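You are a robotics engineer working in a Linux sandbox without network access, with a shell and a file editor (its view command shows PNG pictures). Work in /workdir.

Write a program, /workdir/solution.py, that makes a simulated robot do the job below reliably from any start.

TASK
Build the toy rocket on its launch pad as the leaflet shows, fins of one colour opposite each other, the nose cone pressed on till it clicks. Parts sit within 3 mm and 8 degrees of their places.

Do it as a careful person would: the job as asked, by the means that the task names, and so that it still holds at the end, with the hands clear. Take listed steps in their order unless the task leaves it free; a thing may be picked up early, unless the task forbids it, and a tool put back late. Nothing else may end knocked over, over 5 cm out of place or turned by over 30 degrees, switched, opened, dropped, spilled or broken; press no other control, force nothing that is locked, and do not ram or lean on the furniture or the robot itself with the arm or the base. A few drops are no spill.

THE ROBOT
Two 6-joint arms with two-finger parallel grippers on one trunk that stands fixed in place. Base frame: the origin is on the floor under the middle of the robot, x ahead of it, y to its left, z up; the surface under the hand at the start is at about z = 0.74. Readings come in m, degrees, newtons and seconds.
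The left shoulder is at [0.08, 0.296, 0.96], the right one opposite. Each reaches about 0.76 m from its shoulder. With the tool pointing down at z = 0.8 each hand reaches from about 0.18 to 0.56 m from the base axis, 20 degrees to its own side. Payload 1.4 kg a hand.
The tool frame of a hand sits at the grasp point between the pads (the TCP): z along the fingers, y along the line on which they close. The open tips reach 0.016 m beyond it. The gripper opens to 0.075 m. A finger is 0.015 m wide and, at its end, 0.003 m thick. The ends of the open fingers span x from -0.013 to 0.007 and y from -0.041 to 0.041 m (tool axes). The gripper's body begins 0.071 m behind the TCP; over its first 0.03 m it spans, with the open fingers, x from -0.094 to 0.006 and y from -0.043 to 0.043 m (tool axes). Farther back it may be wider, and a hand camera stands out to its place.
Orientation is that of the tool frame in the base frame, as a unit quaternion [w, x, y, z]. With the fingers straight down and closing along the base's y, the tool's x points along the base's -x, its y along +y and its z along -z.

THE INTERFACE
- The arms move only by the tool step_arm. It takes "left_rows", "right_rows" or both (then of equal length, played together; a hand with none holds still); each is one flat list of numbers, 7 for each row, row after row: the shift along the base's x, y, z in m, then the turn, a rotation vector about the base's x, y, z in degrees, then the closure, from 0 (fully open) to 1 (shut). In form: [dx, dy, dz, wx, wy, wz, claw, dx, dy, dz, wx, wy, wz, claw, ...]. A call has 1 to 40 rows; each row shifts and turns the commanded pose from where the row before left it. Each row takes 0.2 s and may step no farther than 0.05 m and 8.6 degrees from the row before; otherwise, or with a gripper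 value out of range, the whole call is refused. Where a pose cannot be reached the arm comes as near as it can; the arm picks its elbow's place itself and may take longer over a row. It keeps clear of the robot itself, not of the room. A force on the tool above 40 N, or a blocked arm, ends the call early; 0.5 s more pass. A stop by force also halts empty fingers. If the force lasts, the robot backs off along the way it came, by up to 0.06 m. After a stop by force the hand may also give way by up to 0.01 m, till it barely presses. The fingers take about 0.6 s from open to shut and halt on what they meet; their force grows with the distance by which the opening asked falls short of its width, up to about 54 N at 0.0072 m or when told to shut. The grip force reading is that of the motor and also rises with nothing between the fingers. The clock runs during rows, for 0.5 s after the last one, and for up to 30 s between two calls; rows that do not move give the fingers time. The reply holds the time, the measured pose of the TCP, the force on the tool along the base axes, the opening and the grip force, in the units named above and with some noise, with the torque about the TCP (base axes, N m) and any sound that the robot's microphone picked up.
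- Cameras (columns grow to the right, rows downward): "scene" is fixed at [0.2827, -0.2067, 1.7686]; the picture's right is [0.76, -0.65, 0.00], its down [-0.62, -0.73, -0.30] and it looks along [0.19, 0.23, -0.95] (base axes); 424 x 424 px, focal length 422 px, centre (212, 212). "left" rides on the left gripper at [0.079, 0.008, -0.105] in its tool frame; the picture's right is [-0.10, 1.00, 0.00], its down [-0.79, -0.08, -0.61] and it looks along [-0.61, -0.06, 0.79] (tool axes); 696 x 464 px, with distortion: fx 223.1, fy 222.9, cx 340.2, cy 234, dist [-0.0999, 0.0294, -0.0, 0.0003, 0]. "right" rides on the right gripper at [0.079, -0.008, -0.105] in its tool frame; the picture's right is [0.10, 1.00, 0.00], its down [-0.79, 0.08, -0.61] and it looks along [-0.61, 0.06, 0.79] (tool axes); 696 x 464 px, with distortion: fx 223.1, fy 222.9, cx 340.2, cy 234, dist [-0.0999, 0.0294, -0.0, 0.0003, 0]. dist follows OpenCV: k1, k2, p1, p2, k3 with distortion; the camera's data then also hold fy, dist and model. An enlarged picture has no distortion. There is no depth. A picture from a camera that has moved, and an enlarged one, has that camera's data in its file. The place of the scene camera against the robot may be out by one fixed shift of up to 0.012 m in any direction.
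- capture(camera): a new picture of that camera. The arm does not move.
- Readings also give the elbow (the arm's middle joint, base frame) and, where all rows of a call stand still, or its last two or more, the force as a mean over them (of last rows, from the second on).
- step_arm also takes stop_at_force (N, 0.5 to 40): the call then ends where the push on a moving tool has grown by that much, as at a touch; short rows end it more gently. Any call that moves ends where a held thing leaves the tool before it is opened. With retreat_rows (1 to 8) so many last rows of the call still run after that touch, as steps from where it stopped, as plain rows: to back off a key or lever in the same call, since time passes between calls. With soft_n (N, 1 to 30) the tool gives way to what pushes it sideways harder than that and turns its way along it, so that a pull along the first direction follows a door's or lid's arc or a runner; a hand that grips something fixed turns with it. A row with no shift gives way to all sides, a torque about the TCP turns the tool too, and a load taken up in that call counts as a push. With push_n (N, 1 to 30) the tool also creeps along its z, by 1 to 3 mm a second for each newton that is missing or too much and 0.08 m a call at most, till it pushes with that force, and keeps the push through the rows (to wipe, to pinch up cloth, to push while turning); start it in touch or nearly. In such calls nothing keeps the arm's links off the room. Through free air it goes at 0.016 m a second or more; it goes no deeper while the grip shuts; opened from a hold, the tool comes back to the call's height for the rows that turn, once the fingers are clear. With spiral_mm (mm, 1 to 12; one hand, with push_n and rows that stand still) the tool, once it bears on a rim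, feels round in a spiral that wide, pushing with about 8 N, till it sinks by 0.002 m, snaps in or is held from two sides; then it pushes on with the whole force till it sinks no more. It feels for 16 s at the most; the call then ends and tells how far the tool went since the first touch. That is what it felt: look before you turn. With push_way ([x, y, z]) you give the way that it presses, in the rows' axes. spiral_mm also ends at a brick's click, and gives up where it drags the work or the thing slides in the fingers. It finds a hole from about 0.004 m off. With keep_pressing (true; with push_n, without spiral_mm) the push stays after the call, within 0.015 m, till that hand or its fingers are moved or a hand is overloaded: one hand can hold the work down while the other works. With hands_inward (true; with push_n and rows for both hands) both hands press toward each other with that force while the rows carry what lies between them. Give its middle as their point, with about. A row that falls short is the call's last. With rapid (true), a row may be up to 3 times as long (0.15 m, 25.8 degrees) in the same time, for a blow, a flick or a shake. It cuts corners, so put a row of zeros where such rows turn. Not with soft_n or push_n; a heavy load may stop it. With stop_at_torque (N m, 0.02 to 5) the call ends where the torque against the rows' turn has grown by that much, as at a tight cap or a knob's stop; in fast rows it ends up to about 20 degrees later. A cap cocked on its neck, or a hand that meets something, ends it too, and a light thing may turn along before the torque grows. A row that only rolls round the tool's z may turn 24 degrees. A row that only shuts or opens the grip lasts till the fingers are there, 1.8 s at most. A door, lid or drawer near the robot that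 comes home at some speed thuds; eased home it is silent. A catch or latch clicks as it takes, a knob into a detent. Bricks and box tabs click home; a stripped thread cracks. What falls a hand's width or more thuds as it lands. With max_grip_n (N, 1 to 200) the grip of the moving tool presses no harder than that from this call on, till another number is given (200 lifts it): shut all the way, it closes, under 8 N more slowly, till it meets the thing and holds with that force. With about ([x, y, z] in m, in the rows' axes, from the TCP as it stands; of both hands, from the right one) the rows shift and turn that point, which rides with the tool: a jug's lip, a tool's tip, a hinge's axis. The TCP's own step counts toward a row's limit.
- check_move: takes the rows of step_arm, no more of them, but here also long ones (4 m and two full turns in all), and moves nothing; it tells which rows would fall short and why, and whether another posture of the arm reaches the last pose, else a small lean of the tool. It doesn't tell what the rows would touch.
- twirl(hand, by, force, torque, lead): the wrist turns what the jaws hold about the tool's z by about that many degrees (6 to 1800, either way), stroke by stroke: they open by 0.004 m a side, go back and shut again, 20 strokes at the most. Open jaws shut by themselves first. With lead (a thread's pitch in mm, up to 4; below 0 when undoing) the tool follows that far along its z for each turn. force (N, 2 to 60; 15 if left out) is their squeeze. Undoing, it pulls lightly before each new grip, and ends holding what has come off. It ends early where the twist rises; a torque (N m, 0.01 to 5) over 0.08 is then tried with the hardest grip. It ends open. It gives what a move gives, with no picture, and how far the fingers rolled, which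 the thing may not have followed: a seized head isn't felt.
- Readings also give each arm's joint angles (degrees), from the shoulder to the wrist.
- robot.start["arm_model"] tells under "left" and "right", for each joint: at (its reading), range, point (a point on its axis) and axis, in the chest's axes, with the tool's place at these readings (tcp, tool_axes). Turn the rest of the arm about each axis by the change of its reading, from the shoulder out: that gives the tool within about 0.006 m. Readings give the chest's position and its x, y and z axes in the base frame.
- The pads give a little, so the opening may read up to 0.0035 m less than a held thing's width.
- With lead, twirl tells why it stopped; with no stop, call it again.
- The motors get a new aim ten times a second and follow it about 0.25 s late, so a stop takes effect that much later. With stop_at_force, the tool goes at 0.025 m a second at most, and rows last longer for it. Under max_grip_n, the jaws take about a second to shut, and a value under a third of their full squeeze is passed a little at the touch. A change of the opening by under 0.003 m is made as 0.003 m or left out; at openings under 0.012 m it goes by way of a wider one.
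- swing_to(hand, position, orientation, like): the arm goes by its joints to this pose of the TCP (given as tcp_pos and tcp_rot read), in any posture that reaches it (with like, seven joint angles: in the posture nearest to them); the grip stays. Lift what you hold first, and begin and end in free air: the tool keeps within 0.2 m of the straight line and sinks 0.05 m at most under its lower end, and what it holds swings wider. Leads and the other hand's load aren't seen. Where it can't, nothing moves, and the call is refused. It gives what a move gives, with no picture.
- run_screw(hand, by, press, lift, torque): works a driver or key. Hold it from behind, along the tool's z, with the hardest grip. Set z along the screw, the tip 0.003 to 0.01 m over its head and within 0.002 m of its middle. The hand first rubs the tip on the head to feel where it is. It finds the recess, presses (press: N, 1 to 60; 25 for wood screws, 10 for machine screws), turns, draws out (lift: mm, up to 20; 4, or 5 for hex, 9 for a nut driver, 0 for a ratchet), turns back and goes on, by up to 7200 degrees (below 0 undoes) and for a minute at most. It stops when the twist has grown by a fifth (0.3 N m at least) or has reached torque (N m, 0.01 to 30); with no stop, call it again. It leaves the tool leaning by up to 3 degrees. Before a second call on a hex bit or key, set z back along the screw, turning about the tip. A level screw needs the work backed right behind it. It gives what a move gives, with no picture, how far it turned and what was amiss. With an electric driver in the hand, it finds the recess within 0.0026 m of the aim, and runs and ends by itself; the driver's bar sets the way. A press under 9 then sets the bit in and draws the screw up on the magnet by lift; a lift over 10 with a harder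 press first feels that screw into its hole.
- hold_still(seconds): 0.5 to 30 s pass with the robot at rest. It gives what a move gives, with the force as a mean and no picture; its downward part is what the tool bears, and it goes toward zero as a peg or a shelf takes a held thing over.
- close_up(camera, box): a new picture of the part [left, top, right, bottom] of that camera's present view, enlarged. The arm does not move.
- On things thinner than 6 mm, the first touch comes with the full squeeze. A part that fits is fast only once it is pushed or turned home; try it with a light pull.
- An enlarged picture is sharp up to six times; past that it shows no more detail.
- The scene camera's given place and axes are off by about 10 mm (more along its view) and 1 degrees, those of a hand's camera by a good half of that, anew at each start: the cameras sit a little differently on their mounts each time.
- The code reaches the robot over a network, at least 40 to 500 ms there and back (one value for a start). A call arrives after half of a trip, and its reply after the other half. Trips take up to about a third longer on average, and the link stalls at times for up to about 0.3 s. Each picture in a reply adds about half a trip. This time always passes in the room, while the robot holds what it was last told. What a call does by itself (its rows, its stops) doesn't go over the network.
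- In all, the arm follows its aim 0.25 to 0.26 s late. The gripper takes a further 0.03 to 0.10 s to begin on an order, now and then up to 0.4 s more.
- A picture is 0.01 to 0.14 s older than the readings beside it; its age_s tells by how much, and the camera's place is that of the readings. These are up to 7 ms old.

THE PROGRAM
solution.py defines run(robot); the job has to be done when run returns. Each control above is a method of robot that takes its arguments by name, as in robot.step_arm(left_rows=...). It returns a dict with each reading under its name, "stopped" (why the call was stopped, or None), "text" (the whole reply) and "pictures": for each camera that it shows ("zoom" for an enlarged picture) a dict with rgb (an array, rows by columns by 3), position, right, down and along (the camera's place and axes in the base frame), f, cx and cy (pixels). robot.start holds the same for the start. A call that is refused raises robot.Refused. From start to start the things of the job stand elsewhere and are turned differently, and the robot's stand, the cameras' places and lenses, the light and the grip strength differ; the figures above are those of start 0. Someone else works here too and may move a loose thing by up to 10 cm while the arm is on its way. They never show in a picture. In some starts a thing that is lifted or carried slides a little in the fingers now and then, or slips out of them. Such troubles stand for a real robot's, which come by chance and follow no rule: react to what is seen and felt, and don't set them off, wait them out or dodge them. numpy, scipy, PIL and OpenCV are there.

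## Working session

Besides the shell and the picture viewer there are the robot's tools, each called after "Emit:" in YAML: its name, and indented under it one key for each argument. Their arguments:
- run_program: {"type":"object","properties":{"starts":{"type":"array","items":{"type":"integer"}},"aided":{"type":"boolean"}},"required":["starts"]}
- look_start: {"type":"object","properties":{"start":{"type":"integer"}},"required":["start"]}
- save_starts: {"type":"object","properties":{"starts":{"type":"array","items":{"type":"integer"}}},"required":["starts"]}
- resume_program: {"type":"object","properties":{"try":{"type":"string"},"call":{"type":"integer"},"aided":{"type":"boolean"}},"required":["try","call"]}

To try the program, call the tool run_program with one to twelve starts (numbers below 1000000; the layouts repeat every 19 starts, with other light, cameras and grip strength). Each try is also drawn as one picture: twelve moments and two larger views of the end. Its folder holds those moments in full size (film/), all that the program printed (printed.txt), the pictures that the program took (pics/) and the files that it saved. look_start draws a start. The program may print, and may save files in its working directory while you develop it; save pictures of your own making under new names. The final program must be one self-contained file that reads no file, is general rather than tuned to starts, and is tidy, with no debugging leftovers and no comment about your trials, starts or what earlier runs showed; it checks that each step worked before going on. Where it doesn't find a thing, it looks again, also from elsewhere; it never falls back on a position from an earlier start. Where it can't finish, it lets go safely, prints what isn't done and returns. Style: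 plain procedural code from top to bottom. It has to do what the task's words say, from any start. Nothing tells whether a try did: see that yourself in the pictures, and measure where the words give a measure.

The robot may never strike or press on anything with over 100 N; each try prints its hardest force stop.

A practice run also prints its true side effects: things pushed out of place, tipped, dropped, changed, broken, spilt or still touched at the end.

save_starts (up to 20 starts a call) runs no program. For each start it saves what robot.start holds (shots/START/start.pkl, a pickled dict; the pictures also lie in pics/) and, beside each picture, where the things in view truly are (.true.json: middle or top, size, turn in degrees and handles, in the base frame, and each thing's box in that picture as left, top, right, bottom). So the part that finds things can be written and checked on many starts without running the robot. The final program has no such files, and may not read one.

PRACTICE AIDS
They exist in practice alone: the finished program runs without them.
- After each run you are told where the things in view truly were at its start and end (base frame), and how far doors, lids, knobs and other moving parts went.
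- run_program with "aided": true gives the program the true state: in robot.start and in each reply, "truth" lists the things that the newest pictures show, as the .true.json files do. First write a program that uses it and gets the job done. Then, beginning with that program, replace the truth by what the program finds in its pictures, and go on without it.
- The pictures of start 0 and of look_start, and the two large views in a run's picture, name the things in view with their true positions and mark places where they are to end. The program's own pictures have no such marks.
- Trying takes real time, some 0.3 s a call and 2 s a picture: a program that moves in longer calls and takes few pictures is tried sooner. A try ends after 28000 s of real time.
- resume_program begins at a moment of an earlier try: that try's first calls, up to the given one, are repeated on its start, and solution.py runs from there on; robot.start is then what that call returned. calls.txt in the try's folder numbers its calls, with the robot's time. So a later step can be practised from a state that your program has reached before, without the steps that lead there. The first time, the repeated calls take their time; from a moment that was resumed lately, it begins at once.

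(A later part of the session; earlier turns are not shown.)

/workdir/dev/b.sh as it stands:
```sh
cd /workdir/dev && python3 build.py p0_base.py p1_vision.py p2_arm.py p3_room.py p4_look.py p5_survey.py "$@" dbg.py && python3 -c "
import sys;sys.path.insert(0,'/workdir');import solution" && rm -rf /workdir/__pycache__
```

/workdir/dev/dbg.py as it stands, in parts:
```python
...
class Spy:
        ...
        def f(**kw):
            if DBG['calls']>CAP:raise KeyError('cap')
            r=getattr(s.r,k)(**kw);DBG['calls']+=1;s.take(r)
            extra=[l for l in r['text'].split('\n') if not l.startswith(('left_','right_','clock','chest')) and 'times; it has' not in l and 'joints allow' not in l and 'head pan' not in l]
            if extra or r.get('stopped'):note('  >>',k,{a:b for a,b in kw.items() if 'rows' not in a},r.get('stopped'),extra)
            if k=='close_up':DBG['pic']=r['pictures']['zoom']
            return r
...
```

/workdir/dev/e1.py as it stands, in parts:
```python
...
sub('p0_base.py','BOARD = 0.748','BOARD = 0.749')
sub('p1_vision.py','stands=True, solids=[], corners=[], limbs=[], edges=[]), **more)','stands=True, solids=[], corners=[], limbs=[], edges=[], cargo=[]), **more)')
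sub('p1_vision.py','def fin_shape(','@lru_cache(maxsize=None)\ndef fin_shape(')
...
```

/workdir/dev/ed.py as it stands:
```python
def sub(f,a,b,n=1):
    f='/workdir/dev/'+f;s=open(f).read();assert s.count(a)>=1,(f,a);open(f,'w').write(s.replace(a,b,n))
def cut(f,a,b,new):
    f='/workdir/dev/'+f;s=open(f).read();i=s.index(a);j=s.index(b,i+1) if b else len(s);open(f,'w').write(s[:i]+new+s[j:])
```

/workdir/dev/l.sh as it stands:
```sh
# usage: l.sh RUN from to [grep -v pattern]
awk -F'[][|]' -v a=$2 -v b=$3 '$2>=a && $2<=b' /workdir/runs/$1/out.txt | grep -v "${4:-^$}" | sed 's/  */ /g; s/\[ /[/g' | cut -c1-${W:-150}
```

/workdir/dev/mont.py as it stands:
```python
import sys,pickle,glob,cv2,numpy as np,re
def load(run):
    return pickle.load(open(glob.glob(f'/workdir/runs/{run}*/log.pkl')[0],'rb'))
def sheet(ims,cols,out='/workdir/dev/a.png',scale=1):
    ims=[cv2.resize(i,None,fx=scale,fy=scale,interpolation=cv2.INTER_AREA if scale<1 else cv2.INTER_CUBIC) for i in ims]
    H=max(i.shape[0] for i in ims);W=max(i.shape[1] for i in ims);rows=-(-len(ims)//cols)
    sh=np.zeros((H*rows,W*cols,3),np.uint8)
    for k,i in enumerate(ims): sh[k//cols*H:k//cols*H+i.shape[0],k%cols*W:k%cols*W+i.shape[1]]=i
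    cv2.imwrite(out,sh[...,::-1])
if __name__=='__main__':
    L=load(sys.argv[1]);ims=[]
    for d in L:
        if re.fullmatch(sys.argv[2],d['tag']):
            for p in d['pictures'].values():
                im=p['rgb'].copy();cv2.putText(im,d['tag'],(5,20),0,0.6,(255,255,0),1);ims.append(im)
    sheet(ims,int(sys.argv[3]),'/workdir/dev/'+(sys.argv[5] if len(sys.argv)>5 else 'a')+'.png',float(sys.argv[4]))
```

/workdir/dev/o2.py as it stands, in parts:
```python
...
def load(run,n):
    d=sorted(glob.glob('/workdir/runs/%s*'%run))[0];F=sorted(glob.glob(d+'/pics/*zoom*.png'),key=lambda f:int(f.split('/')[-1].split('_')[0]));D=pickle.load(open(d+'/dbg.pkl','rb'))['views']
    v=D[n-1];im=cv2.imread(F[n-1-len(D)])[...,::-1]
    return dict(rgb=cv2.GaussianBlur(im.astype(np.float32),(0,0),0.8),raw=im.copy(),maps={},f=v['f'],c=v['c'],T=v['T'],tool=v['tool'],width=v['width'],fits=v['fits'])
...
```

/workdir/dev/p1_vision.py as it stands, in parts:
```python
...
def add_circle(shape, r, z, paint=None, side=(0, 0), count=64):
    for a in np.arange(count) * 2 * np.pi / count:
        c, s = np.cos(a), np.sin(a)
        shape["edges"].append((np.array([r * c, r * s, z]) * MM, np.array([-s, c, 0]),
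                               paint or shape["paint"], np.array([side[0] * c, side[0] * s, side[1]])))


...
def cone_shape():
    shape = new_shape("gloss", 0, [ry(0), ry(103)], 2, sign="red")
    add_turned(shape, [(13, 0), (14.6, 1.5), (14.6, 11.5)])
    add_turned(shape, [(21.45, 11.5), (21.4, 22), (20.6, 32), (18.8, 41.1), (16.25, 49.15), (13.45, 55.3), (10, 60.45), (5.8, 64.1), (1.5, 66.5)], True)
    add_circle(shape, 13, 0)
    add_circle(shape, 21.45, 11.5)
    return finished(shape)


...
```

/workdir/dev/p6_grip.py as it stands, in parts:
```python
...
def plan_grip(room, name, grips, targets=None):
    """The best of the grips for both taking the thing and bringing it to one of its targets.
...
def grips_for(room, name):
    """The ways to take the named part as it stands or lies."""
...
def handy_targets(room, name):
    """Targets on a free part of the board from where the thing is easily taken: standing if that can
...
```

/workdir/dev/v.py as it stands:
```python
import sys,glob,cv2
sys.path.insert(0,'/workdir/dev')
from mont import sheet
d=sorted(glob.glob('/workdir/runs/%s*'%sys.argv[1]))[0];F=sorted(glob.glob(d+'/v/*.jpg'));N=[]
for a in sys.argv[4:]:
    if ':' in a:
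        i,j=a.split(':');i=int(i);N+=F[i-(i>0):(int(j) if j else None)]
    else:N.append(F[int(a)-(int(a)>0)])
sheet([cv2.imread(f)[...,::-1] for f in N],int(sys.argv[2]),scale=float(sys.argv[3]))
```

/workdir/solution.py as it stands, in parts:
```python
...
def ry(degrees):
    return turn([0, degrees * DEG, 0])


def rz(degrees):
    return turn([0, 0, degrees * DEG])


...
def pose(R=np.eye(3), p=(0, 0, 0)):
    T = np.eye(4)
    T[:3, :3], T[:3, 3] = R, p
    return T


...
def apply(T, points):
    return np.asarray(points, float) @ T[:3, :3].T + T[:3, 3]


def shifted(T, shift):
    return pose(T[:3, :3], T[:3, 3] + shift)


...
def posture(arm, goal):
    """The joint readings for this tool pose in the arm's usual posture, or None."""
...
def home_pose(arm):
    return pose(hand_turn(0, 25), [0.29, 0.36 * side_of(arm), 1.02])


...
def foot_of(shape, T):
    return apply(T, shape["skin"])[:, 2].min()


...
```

```bash
cd /workdir/dev && python3 - <<'E'
from ed import *
sub('p1_vision.py','[(21.45, 11.5), (21.4, 22)','[(21.35, 11.5), (21.4, 22)');sub('p1_vision.py','add_circle(shape, 21.45, 11.5)','add_circle(shape, 21.35, 11.5)');sub('p1_vision.py','(1.5, 66.5)','(1.5, 66.2)')
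import pickle,numpy as np
np.set_printoptions(precision=2,suppress=True,linewidth=200)
for run,a,b in (('023_start4',227,241),('023_start18',321,334)):
    D=pickle.load(open('/workdir/runs/%s/dbg.pkl'%run,'rb'))['plays']
    for p in D:
        if a<=p['call']<=b:print(p['call'],p['side'][0],np.degrees(p['q']),np.degrees(p['aim']-p['q']),p['w'][:3])
E
grep -h slack /workdir/runs/023_start4/out.txt | sed 's/.*\] *\(left\|right\).*slack/\1/' | sed -n '1,6p'
```

```text
227 r [ 42.22  51.51  48.02  76.87  76.59 -93.79] [-0.26  1.33 -1.03  0.83 -0.71 -0.5 ] [-4.8 -2.7 -1.2]
229 r [ 42.93  52.25  57.07  67.36  76.55 -92.72] [ 0.45  0.3   1.2  -1.07 -0.55  0.58] [0.9 1.4 1.8]
230 r [ 42.93  52.22  56.95  68.48  76.55 -92.77] [-0.02 -2.18  1.4   0.09 -0.04  0.03] [3.1 2.2 0.1]
231 r [ 42.93  52.17  57.05  67.37  76.55 -92.71] [-0.02 -2.14  1.31 -1.01 -0.04 -0.09] [ 4.   3.4 -0.4]
232 r [ 42.93  52.14  57.08  68.06  76.55 -92.71] [-0.02 -2.1   1.27  0.5  -0.04 -0.03] [ 1.8  3.2 -0.7]
233 r [ 42.93  52.1   57.17  67.96  76.56 -92.71] [-0.02 -2.07  1.18 -1.61 -0.05 -0.03] [ 1.7  0.7 -0.7]
234 r [ 42.93  52.1   57.16  67.96  76.56 -92.71] [-0.02 -2.06  1.19 -1.61 -0.04 -0.03] [ 1.13  0.97 -0.58]
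236 r [ 43.51  53.34  58.78  63.95  76.88 -92.  ] [ 0.52  0.4   2.28 -1.51  0.59  0.48] [1.4 0.7 2.1]
237 r [ 43.51  53.31  59.3   63.79  76.88 -92.  ] [-0.02 -2.08  2.13 -1.44 -0.04 -0.03] [ 2.   1.4 -1.3]
238 r [ 43.51  53.31  59.3   63.79  76.88 -92.  ] [-0.02 -2.08  2.13 -1.44 -0.04 -0.03] [2.27 2.16 0.26]
239 r [ 43.51  53.27  59.38  63.73  76.88 -92.  ] [-0.02 -2.04  2.06 -1.38 -0.04 -0.03] [2.37 2.1  0.14]
240 r [ 43.51  53.2   60.15  63.73  76.88 -92.  ] [-0.02 -1.97  1.29 -0.13 -0.04 -0.03] [2.9 3.2 0.4]
241 r [ 43.51  53.13  60.25  63.72  76.88 -92.  ] [-0.02 -1.9   0.1  -0.12 -0.04 -0.03] [ 0.9  0.6 -0.6]
322 r [ 46.43  49.45  60.84  65.07 102.62  91.83] [-0.54  2.67 -1.72  1.14 -0.12 -0.05] [-1.3  1.3  1.7]
323 r [ 46.43  49.8   60.44  66.33 102.62  91.83] [-0.05  2.68 -3.5   2.59  0.63  0.44] [-3.2 -3.3 -1. ]
324 r [ 46.43  49.86  60.33  66.67 102.62  91.8 ] [-0.05  2.62 -3.38  2.26  0.63  0.46] [-3.38 -3.7  -0.53]
325 r [ 46.44  49.89  60.24  66.64 102.62  91.88] [-0.06  2.58 -3.29  2.29  0.63  1.18] [-1.7 -3.1  0.4]
326 r [ 46.48  50.04  60.04  66.79 102.62  91.88] [-0.09  2.43 -3.09  2.13  0.63  0.43] [-3.6 -4.2  0.2]
327 r [ 46.41  50.02  60.04  66.76 102.62  91.88] [-0.57  2.46 -3.09  2.16  0.63  0.43] [-0.4  0.4  0. ]
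329 r [ 45.96  50.46  64.27  60.7  102.6   91.4 ] [-0.6   2.76 -1.74  1.11 -0.27 -0.06] [-0.2  0.9 -0.2]
330 r [ 45.96  50.64  64.24  60.98 102.6   91.31] [-0.05  2.84 -3.44  3.08  0.63  0.53] [-2.2 -3.5  0.5]
331 r [ 45.96  50.71  64.22  61.39 102.6   91.26] [-0.05  2.77 -3.42  2.68  0.63  1.34] [-2.1 -2.5  0.7]
332 r [ 45.96  50.73  64.22  61.38 102.6   91.26] [-0.05  2.76 -3.42  2.69  0.63  1.34] [-2.37 -2.64  0.17]
333 r [ 45.96  50.73  64.22  61.37 102.6   91.25] [-0.05  2.75 -3.41  2.69  0.63  1.34] [-2.4  -2.31  0.26]
334 r [ 45.96  50.73  64.21  61.36 102.6   91.26] [-0.05  2.75 -3.4   2.7   0.63  1.34] [-2.15 -2.33 -0.11]
left [-0.497 -0.825 -1.081 -0.945 -0.646 -0.559  0.425  0.941  0.868  0.878  0.548  0.553]
right [-0.483 -0.918 -1.093 -0.936 -0.51  -0.624  0.525  0.868  0.889  0.999  0.518  0.49 ]
left [-0.512 -0.919 -1.102 -0.818 -0.625 -0.42   0.655  0.654  0.871  0.958  0.59   0.629]
right [-0.7 -1.3 -1.  -1.2 -0.6 -0.6  0.5  0.9  1.3  1.   0.4  0.4]
left [-0.565 -0.999 -1.118 -1.013 -0.59  -0.328  0.731  0.622  0.979  0.947  0.652  0.718]
right [-0.7 -1.2 -0.3 -1.2 -0.6 -0.8  0.4  0.8  1.4  0.6  0.7  0.6]
```

```bash
cd /workdir/dev && F="search\|fingers [lr]\|err\|slack\|floor\|look from"; W=150 sh l.sh 023_start10 62 82 "$F" | cut -c1-140; echo;  W=150 sh l.sh 023_start8 340 540 "$F\|travel\|sight\|stops so far\|free place" | head -48; python3 v.py 023_start10 3 0.6 44 45 46 47
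```

```text
[63|43] put down [0.365 -0.014 0.414 -0.004 0.057 0.069]
[67|44] sight pad left [0.941] [-0.238 -0.929 -0.762 -0.345 0.488 -0. ]
[67|44] CHECKPOINT 2 67
[67|44] plan hub 3.51 right [0.01 0.348 -0.937] [0. 0. 67.]
[67|44] travel left [0.29 0.36 1.02] routes [11.8 17.1] 12.2
[69|44] travel right [0.239 0.094 0.874] routes [23.9] 19.2
[71|45] sight hub right [0.889] [2.4 1.5 3.4 -0.1 -0.3 -0.2]
[73|46] sight hub right [0.898] [-0.144 -0.178 0.112 -0.016 0.09 -0.086]
[74|46] at grip hub [0.846 0.1 -0.132]
[76|46] >> step_arm {'max_grip_n': 30} stopped in row 2 (right hand): the force on the tool passed its limit at 40 N (the readings are from 
[76|46] TROUBLE the right arm was stopped in row 2 (right hand): the force on the tool passed its limit at 40 N (the readings are from after
[77|46] >> step_arm {} None ['stops so far: 1, the hardest at 40 N']
[78|46] >> step_arm {} None ['stops so far: 1, the hardest at 40 N']
[79|46] >> step_arm {} None ['stops so far: 1, the hardest at 40 N']
[80|46] >> step_arm {'max_grip_n': 30} None ['stops so far: 1, the hardest at 40 N']
[81|46] >> step_arm {'max_grip_n': 30} None ['stops so far: 1, the hardest at 40 N']
[81|46] travel right [0.29 -0.36 1.02] routes [27.] 20
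[82|46] >> step_arm {} None ['stops so far: 1, the hardest at 40 N']
[82|46] travel left [0.27 0.17 1.03] routes [85.8] 20

[345|119] at grip tube [-0.852 -0.644 -0.437]
[347|119] width 41.2 of 42.8 29.1
[349|120] target tube 1.69
[356|121] TROUBLE the left arm was stopped in row 8 (left hand): the force on the tool passed its limit at 42 N (the readings are from after the stop)
[371|128] quarters [679.8 0. 654.8 0. ] {3: 'yellow', 1: 'yellow', 2: 'blue', 0: 'blue'} [[0, 0, 218], [8, 227, 0], [0, 0, 0], [25, 210, 0]]
[371|128] target tube inf
[371|128] target tube 11
[377|129] put down [-3.1 -0.2 -1.2 0. 0.8 -0.1]
[381|130] plan tube inf
[381|130] plan tube 10.3 left [0. 0. -1.] [-3.7 -1.5 67.9]
[393|132] at grip tube [-1.8 0.3 -0.4]
[395|132] width 41.2 of 42.4 29.9
[397|133] target tube 10.2
[401|134] put down [0.718 -0.63 -0.587 -0.23 0.085 -0.262]
[405|135] plan tube inf
[405|135] plan tube 10.3 left [-0. 0. -1.] [-3.7 -1.5 67.9]
[411|137] at grip tube [0.669 -0.149 -0.06 ]
[413|137] width 41.2 of 42.8 29
[415|138] target tube 10.5
[419|139] put down [0.184 -0.529 -0.651 -0.195 0.113 -0.279]
[423|140] plan tube inf
[423|140] plan tube 10.3 left [-0. 0. -1.] [-3.7 -1.5 67.9]
[431|142] at grip tube [0.288 0.295 0.389]
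[433|142] width 41.2 of 42.8 29.6
[435|143] target tube 10.5
[439|144] put down [0.074 -0.538 -0.599 -0.24 -0.027 -0.061]
[443|145] TROUBLE the tube can't be brought to its place
[452|148] moved [-0.236 -0.22 0.086] [0.9 1.5 180. ]
[457|151] quarters [685.3 0. 660.3 0. ] {3: 'yellow', 1: 'yellow', 2: 'blue', 0: 'blue'} [[0, 0, 223], [10, 225, 0], [0, 0, 0], [23, 212, 0]]
[457|151] plan tube inf
[457|151] plan tube 11.2 left [-0. 0. -1.] [-3.7 -1.5 68. ]
[464|153] at grip tube [0.064 -0.47 1.066]
[466|153] width 41 of 42.4 30.4
[468|154] target tube 11.6
[472|155] put down [0.703 0.206 -0.306 -0.036 -0.133 -0.291]
[476|156] plan tube inf
[476|156] plan tube 11.6 left [-0. 0. -1.] [-3.7 -1.5 67.9]
[482|158] at grip tube [0.462 0.056 0.061]
[484|158] width 41.2 of 42.8 29.5
[486|159] target tube 11.4
[490|160] put down [0.632 0.24 -0.621 -0.032 -0.048 -0.087]
[494|161] plan tube inf
[494|161] plan tube 11.1 left [-0. 0. -1.] [-3.7 -1.5 67.9]
[502|163] at grip tube [-0.465 0.524 0.542]
[504|163] width 41.2 of 42.8 29.2
[506|164] target tube 11.1
[510|165] put down [0.7 1.3 -0.1 -0.1 -0.2 0.1]
[514|166] plan tube inf
```

View /workdir/dev/a.png

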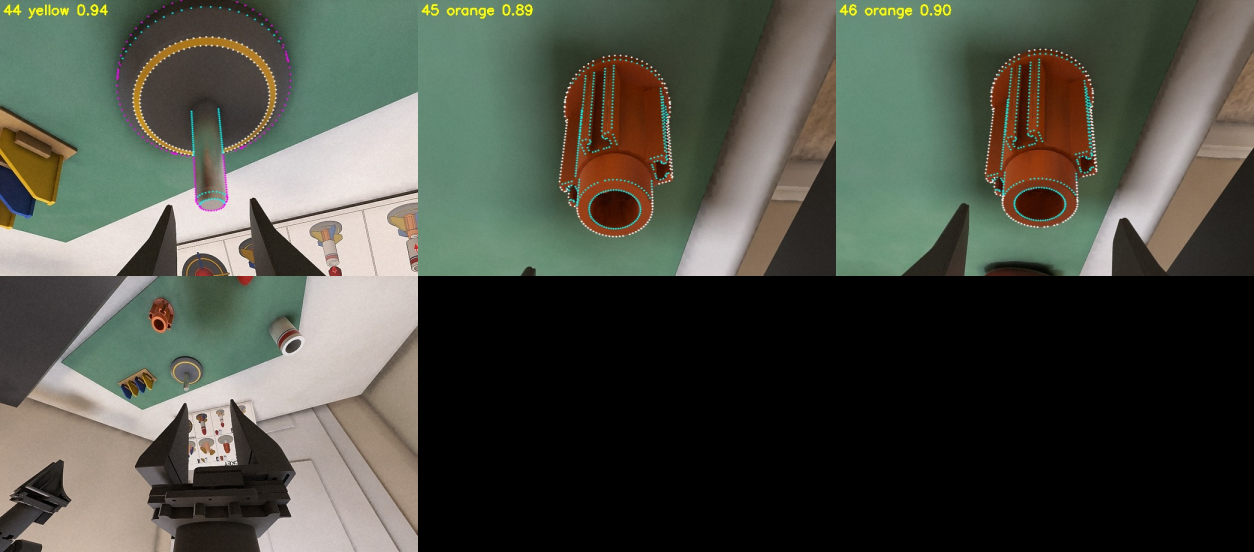

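```bash
cd /workdir/dev && F="search\|fingers [lr]\|err\|slack\|floor\|look from"; W=150 sh l.sh 023_start8 335 356 "$F" | cut -c1-140; W=150 sh l.sh 023_start8 533 900 "$F\|travel\|sight\|stops so far\|free place\|at grip\|width\|quarters" | cut -c1-110 | head -40; echo; W=150 sh l.sh 023_start5 60 220 "$F\|travel\|sight\|stops so far\|at grip\|width" | cut -c1-120 | head -28
```

```text
[337|117] sight hub left [0.952] [-0.122 -0.646 0.118 0.205 -0.458 0.665]
[337|117] proud second blue fin 0.742 [0.84 0.231 0.161 0.084 -0.661 -0.281]
[337|117] CHECKPOINT 8 337
[337|117] plan tube inf
[337|117] free place tube [0. 0.37 0.23]
[337|117] plan tube 2.59 left [-0.028 -0.374 -0.927] [-3.4 -1.4 69.5]
[337|117] travel right [0.29 -0.36 1.02] routes [15.5] 10.8
[339|117] travel left [0.363 0.528 0.823] routes [22.9] 20
[341|118] sight tube left [0.803] [-1.1 -1. 3.2 -1.3 0.1 -0.1]
[343|119] sight tube left [0.803] [-0.085 -1.116 0.937 -0.431 0.029 -0.285]
[345|119] at grip tube [-0.852 -0.644 -0.437]
[347|119] width 41.2 of 42.8 29.1
[349|120] sight tube left [0.814] [-0.663 0.771 0.239 0.356 -0.049 -0.751]
[349|120] free place tube [0. 0.37 0.23]
[349|120] target tube 1.69
[349|120] travel left [0.367 0.228 0.851] routes [24.] 20
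[351|121] sight tube left [0.838] [-14.6 -13.3 3.8 -10.7 11.9 -0.2]
[356|121] >> step_arm {} stopped in row 8 (left hand): the force on the tool passed its limit at 42 N (the readings are from after the stop)
[356|121] TROUBLE the left arm was stopped in row 8 (left hand): the force on the tool passed its limit at 42 N (the readings are from after
[546|177] plan tube inf
[546|177] plan tube 11.5 left [-0. 0. -1.] [-3.7 -1.5 68. ]
[563|180] target tube 12.2
[567|181] put down [1.2 1. -0.5 -0. -0.1 0.3]
[571|182] plan tube inf
[571|182] plan tube 11.8 left [0.553 -0.152 -0.819] [-3. -1.2 65.6]
[591|185] TROUBLE the tube can't be seen in the fingers
[594|186] target tube 11.9
[603|187] put down [-4.7 1.8 1.3 0.3 0.8 -0.2]
[618|194] plan tube inf
[618|194] plan tube 13.2 left [0.552 -0.154 -0.819] [-3. -1.2 65.7]
[632|197] target tube 11.5
[636|198] put down [-2.5 2.5 1.6 0.2 0.5 -0.1]
[640|199] plan tube inf
[640|199] plan tube 11.9 left [-0. 0. -1.] [-3.7 -1.5 68. ]
[652|202] target tube 10.7
[656|203] put down [0.1 1.4 -0.7 0.1 0.3 0.2]
[660|204] plan tube inf
[660|204] plan tube 12.1 left [-0. 0. -1.] [-3.7 -1.5 67.9]
[670|207] target tube 11.3
[674|208] put down [0.6 1.4 -0.6 0. -0.1 0.4]
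[678|209] plan tube inf
[678|209] plan tube 13.1 left [0.2 -0.055 -0.978] [-3.6 -1.5 67.1]
[688|212] target tube 13.1
[695|213] put down [3.8 1.6 -0.1 -0.1 -0.4 0.5]
[699|214] TROUBLE the tube can't be brought to its place
[713|220] plan tube inf
[713|220] plan tube 13.6 left [0.407 -0.115 -0.906] [-3.3 -1.4 66.3]
[732|223] target tube 12
[734|224] TROUBLE a place is out of the left arm's reach
[751|234] target tube inf
[751|234] target tube 14.3
[771|235] put down [-8.5 3. -0. -0.2 2.6 -0.1]
[775|236] plan tube inf
[775|236] plan tube 13.3 left [-0.162 -0.443 -0.882] [-9.4 -0.7 71.3]
[795|239] target tube 4.59
[800|240] put down [-2. 3.6 -1.2 0.9 1. 1.1]
[804|241] plan tube 1.62 left [0.329 -0.062 -0.942] [0. 0. 78.]
[822|244] target tube 0.68
[827|246] part 0.547 [-0.389 0.208 0.286 -0.037 -0.191 0.002] [27.5 0.9 72.3]

[61|42] free place pad [0.016 0.39 0.05 ]
[61|42] plan pad 0.166 left [0.48 -0.126 -0.868] [0. 0. 62.]
[71|45] target pad 0.168
[72|45] >> step_arm {} stopped in row 7 (left hand): the held thing left the tool; the commanded pose is now the measure
[72|45] TROUBLE the left arm was stopped in row 7 (left hand): the held thing left the tool; the commanded pose is now t
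[88|54] free place pad [0.01 0.38 0.04]
[88|54] plan pad 1.32 left [0.449 -0.205 -0.869] [0. 0. 62.]
[98|57] target pad 0.488
[102|58] put down [1.5 -0.5 -1.5 -0.3 -0.1 0.1]
[106|59] CHECKPOINT 2 106
[106|59] plan hub 0.716 left [0.252 -0.335 -0.908] [0. 0. 40.]
[118|62] target hub 0.101
[119|62] >> step_arm {} stopped in row 10 (left hand): the held thing left the tool; the commanded pose is now the measu
[119|62] TROUBLE the left arm was stopped in row 10 (left hand): the held thing left the tool; the commanded pose is now
[132|68] plan hub inf
[132|68] free place hub [0.035 0.37 0.2 ]
[132|68] plan hub 11.2 left [0.087 -0.189 -0.978] [-2.7 2.7 34.8]
[144|71] free place hub [0.035 0.37 0.2 ]
[144|71] target hub 10.3
[150|72] put down [3.2 -1.3 1.1 -0.2 -0.7 -0.2]
[154|73] plan hub inf
[154|73] free place hub [0.035 0.37 0.2 ]
[154|73] plan hub 10.3 left [0. 0. -1.] [-2.8 2.8 35.6]
[169|76] free place hub [0.035 0.37 0.2 ]
[169|76] target hub 10.3
[173|77] put down [0.805 -0.158 0.984 -0.007 -0.167 -0.139]
[177|78] plan hub inf
[177|78] free place hub [0.035 0.37 0.2 ]
```

```bash
cd /workdir/dev && sh b.sh p6_grip.py p7_fit.py p8_job.py && cat > o10.py <<'E'
import sys,pickle,time
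sys.path.insert(0,'/workdir');import solution as S
from solution import *
S.note=lambda *a:None
for run,ck,name in (('023_start8',8,'tube'),('023_start5',2,'hub')):
  room=pickle.load(open('/workdir/runs/%s/ck_%d.pkl'%(run,ck),'rb'))[0];th=room['things'];sh=th[name]['shape'];print(run,th['pad']['T'][:3,3],room['far'])
  for a in room['arms']:a['q']=posture(a,home_pose(a))
  for c in ((0.37,0.23),(0.3,0.26),(0.42,0.3)):
    o=''
    for yaw in range(0,360,30):
      T=pose(rz(yaw)@ry(90)@rz(45));th[name]['T']=shifted(T,np.r_[c,room['floor']]-[*apply(T,sh['middle'])[:2],foot_of(sh,T)])
      t0=time.time();p=plan_grip(room,name,grips_for(room,name),handy_targets(room,name));o+=' %d:%.1f%s'%(yaw,p[0],p[1]['side'][0] if p[1] else '')
    print(c,o,'%.1fs'%(time.time()-t0),flush=True)
E
python3 o10.py
```

```text
023_start8 [0.416 0.062 0.747] 0.50190175
(0.37, 0.23)  0:10.6l 30:8.3l 60:3.0l 90:2.7l 120:3.2l 150:3.9l 180:3.9l 210:3.5l 240:3.2l 270:8.3l 300:10.6l 330:10.6l 1.0s
(0.3, 0.26)  0:3.0l 30:2.7l 60:2.7l 90:2.7l 120:4.8l 150:18.0l 180:18.2l 210:18.0l 240:3.3l 270:3.0l 300:3.0l 330:2.8l 0.8s
(0.42, 0.3)  0:11.8l 30:11.8l 60:11.8l 90:2.7l 120:2.7l 150:3.3l 180:3.5l 210:3.3l 240:2.7l 270:2.7l 300:11.8l 330:11.8l 0.7s
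023_start5 [0.379 0.039 0.75 ] 0.64689934
(0.37, 0.23)  0:13.2l 30:11.2l 60:10.7l 90:5.0l 120:6.5l 150:18.3l 180:17.8l 210:3.6l 240:4.1l 270:10.8l 300:10.9l 330:12.9l 2.0s
(0.3, 0.26)  0:11.4l 30:11.0l 60:10.5l 90:10.7l 120:13.6l 150:18.2l 180:18.0l 210:18.6l 240:3.9l 270:5.6r 300:11.3l 330:11.2l 1.8s
(0.42, 0.3)  0:15.2l 30:40.3l 60:40.9l 90:39.8l 120:24.4l 150:22.5l 180:23.3l 210:41.2l 240:40.5l 270:39.1l 300:21.3l 330:17.0l 1.5s
```

```bash
cd /workdir/dev && F="fingers [lr]\|slack\|floor\|look from"; W=150 sh l.sh 023_start11 375 490 "$F\|travel\|stops so far\|free place" | grep "tube" | cut -c1-135 | head -24; W=150 sh l.sh 023_start13 378 510 "$F\|travel\|stops so far\|free place" | grep "tube" | cut -c1-135 | head -24; python3 v.py 023_start11 3 0.5 129 136 145 154; cp a.png b.png;  python3 v.py 023_start13 4 0.5 133 142 151 ; python3 -c "
import cv2,numpy as np
a=cv2.imread('a.png');b=cv2.imread('b.png');w=max(a.shape[1],b.shape[1]);f=lambda i:cv2.copyMakeBorder(i,0,0,0,w-i.shape[1],0);cv2.imwrite('a.png',np.vstack([f(b),f(a)]))"
```

```text
[377|126] sight tube right [0.688] [-5.4 1.9 -16.3 1.5 2. 0. ]
[378|127] sight tube left [0.549] [3.9 10.1 -2.2 1. 0.3 -0. ]
[383|128] sight tube right [0.749] [-3.7 -9.5 1.6 -1.4 -0.2 0. ]
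[384|129] sight tube left [0.495] [17.7 1.8 8. 0.7 -4.5 0. ]
[384|129] TROUBLE the tube is not where it was
[396|133] tube [0.408 0.042 0.855] err [0.6 15.2 -4.5] tilt 0.78 0 yaw -138 146 n 0
[403|135] sight tube right [0.725] [0.9 1.6 0.3 -1.5 0.7 0. ]
[404|136] sight tube left [0.416] [11.7 -0.1 9.6 0.2 0.7 0. ]
[404|136] TROUBLE the tube is not where it was
[415|140] tube [0.408 0.042 0.855] err [0.8 15.2 -4.5] tilt 0.79 0 yaw -138 146 n 0
[422|142] sight tube right [0.78] [1.189 0.509 -0.445 -1.043 0.691 0.01 ]
[423|143] sight tube left [0.672] [-5.1 -12.7 12.7 -3.1 6.2 0. ]
[426|144] sight tube right [0.742] [5.3 12.4 -12.3 3.3 -6.3 -0. ]
[427|145] sight tube left [0.479] [-6.7 -7.3 20.1 -3. -0.4 0. ]
[427|145] TROUBLE the tube is not where it was
[439|149] tube [0.408 0.042 0.856] err [1. 14.9 -4.1] tilt 0.629 0 yaw -138 146 n 0
[446|151] sight tube right [0.793] [0.6 1.3 0.1 -0.2 -0.5 -0. ]
[447|152] sight tube left [0.693] [0.2 0.3 16.2 3. 0.9 0. ]
[452|153] sight tube right [0.712] [0.1 -0.7 -15.8 -3.3 -0.9 0. ]
[453|154] sight tube left [0.367] [7.3 -3.3 8.7 1.2 -0.4 -0. ]
[453|154] TROUBLE the tube is not where it was
[474|161] tube [0.408 0.042 0.856] err [0.9 14.7 -3.9] tilt 0.685 0 yaw -138 146 n 0
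[389|127] tube [0.393 0.039 0.858] err [-3.4 6.9 -1.9] tilt 0.859 0 yaw 146 -79 n 0
[413|132] sight tube right [0.836] [1.8 1.3 -0.3 -0.9 0.6 0. ]
[414|133] sight tube left [0.305] [6.9 -18.4 8.7 -1.9 0.4 0. ]
[414|133] TROUBLE the tube is not where it was
[426|137] tube [0.392 0.039 0.858] err [-3.5 6.9 -1.7] tilt 0.828 0 yaw 146 -79 n 0
[433|139] sight tube right [0.848] [1.5 1. 2.1 0.2 -0.6 -0. ]
[434|140] sight tube left [0.557] [-5.1 -11.2 3.9 -3.7 -0.7 0. ]
[439|141] sight tube right [0.823] [4.5 10.5 -4.5 3.4 1.2 -0.1]
[440|142] sight tube left [0.48] [3.3 -14.8 3.6 -1.2 -0.8 0. ]
[440|142] TROUBLE the tube is not where it was
[452|146] tube [0.393 0.039 0.859] err [-3.4 7. -1.4] tilt 0.757 0 yaw 146 -79 n 0
[459|148] sight tube right [0.787] [0.119 0.337 1.006 -0.3 -0.278 0.004]
[460|149] sight tube left [0.718] [0.2 0.7 4.9 0.4 0.5 -0. ]
[464|150] sight tube right [0.794] [0.2 -0.6 -4.9 -0.4 -0.5 0. ]
[465|151] sight tube left [0.4] [10. -6.9 1.9 -0.1 -2. 0. ]
[465|151] TROUBLE the tube is not where it was
[488|158] tube [0.393 0.039 0.859] err [-3. 6.9 -1.3] tilt 0.809 0 yaw 146 -79 n 0
```

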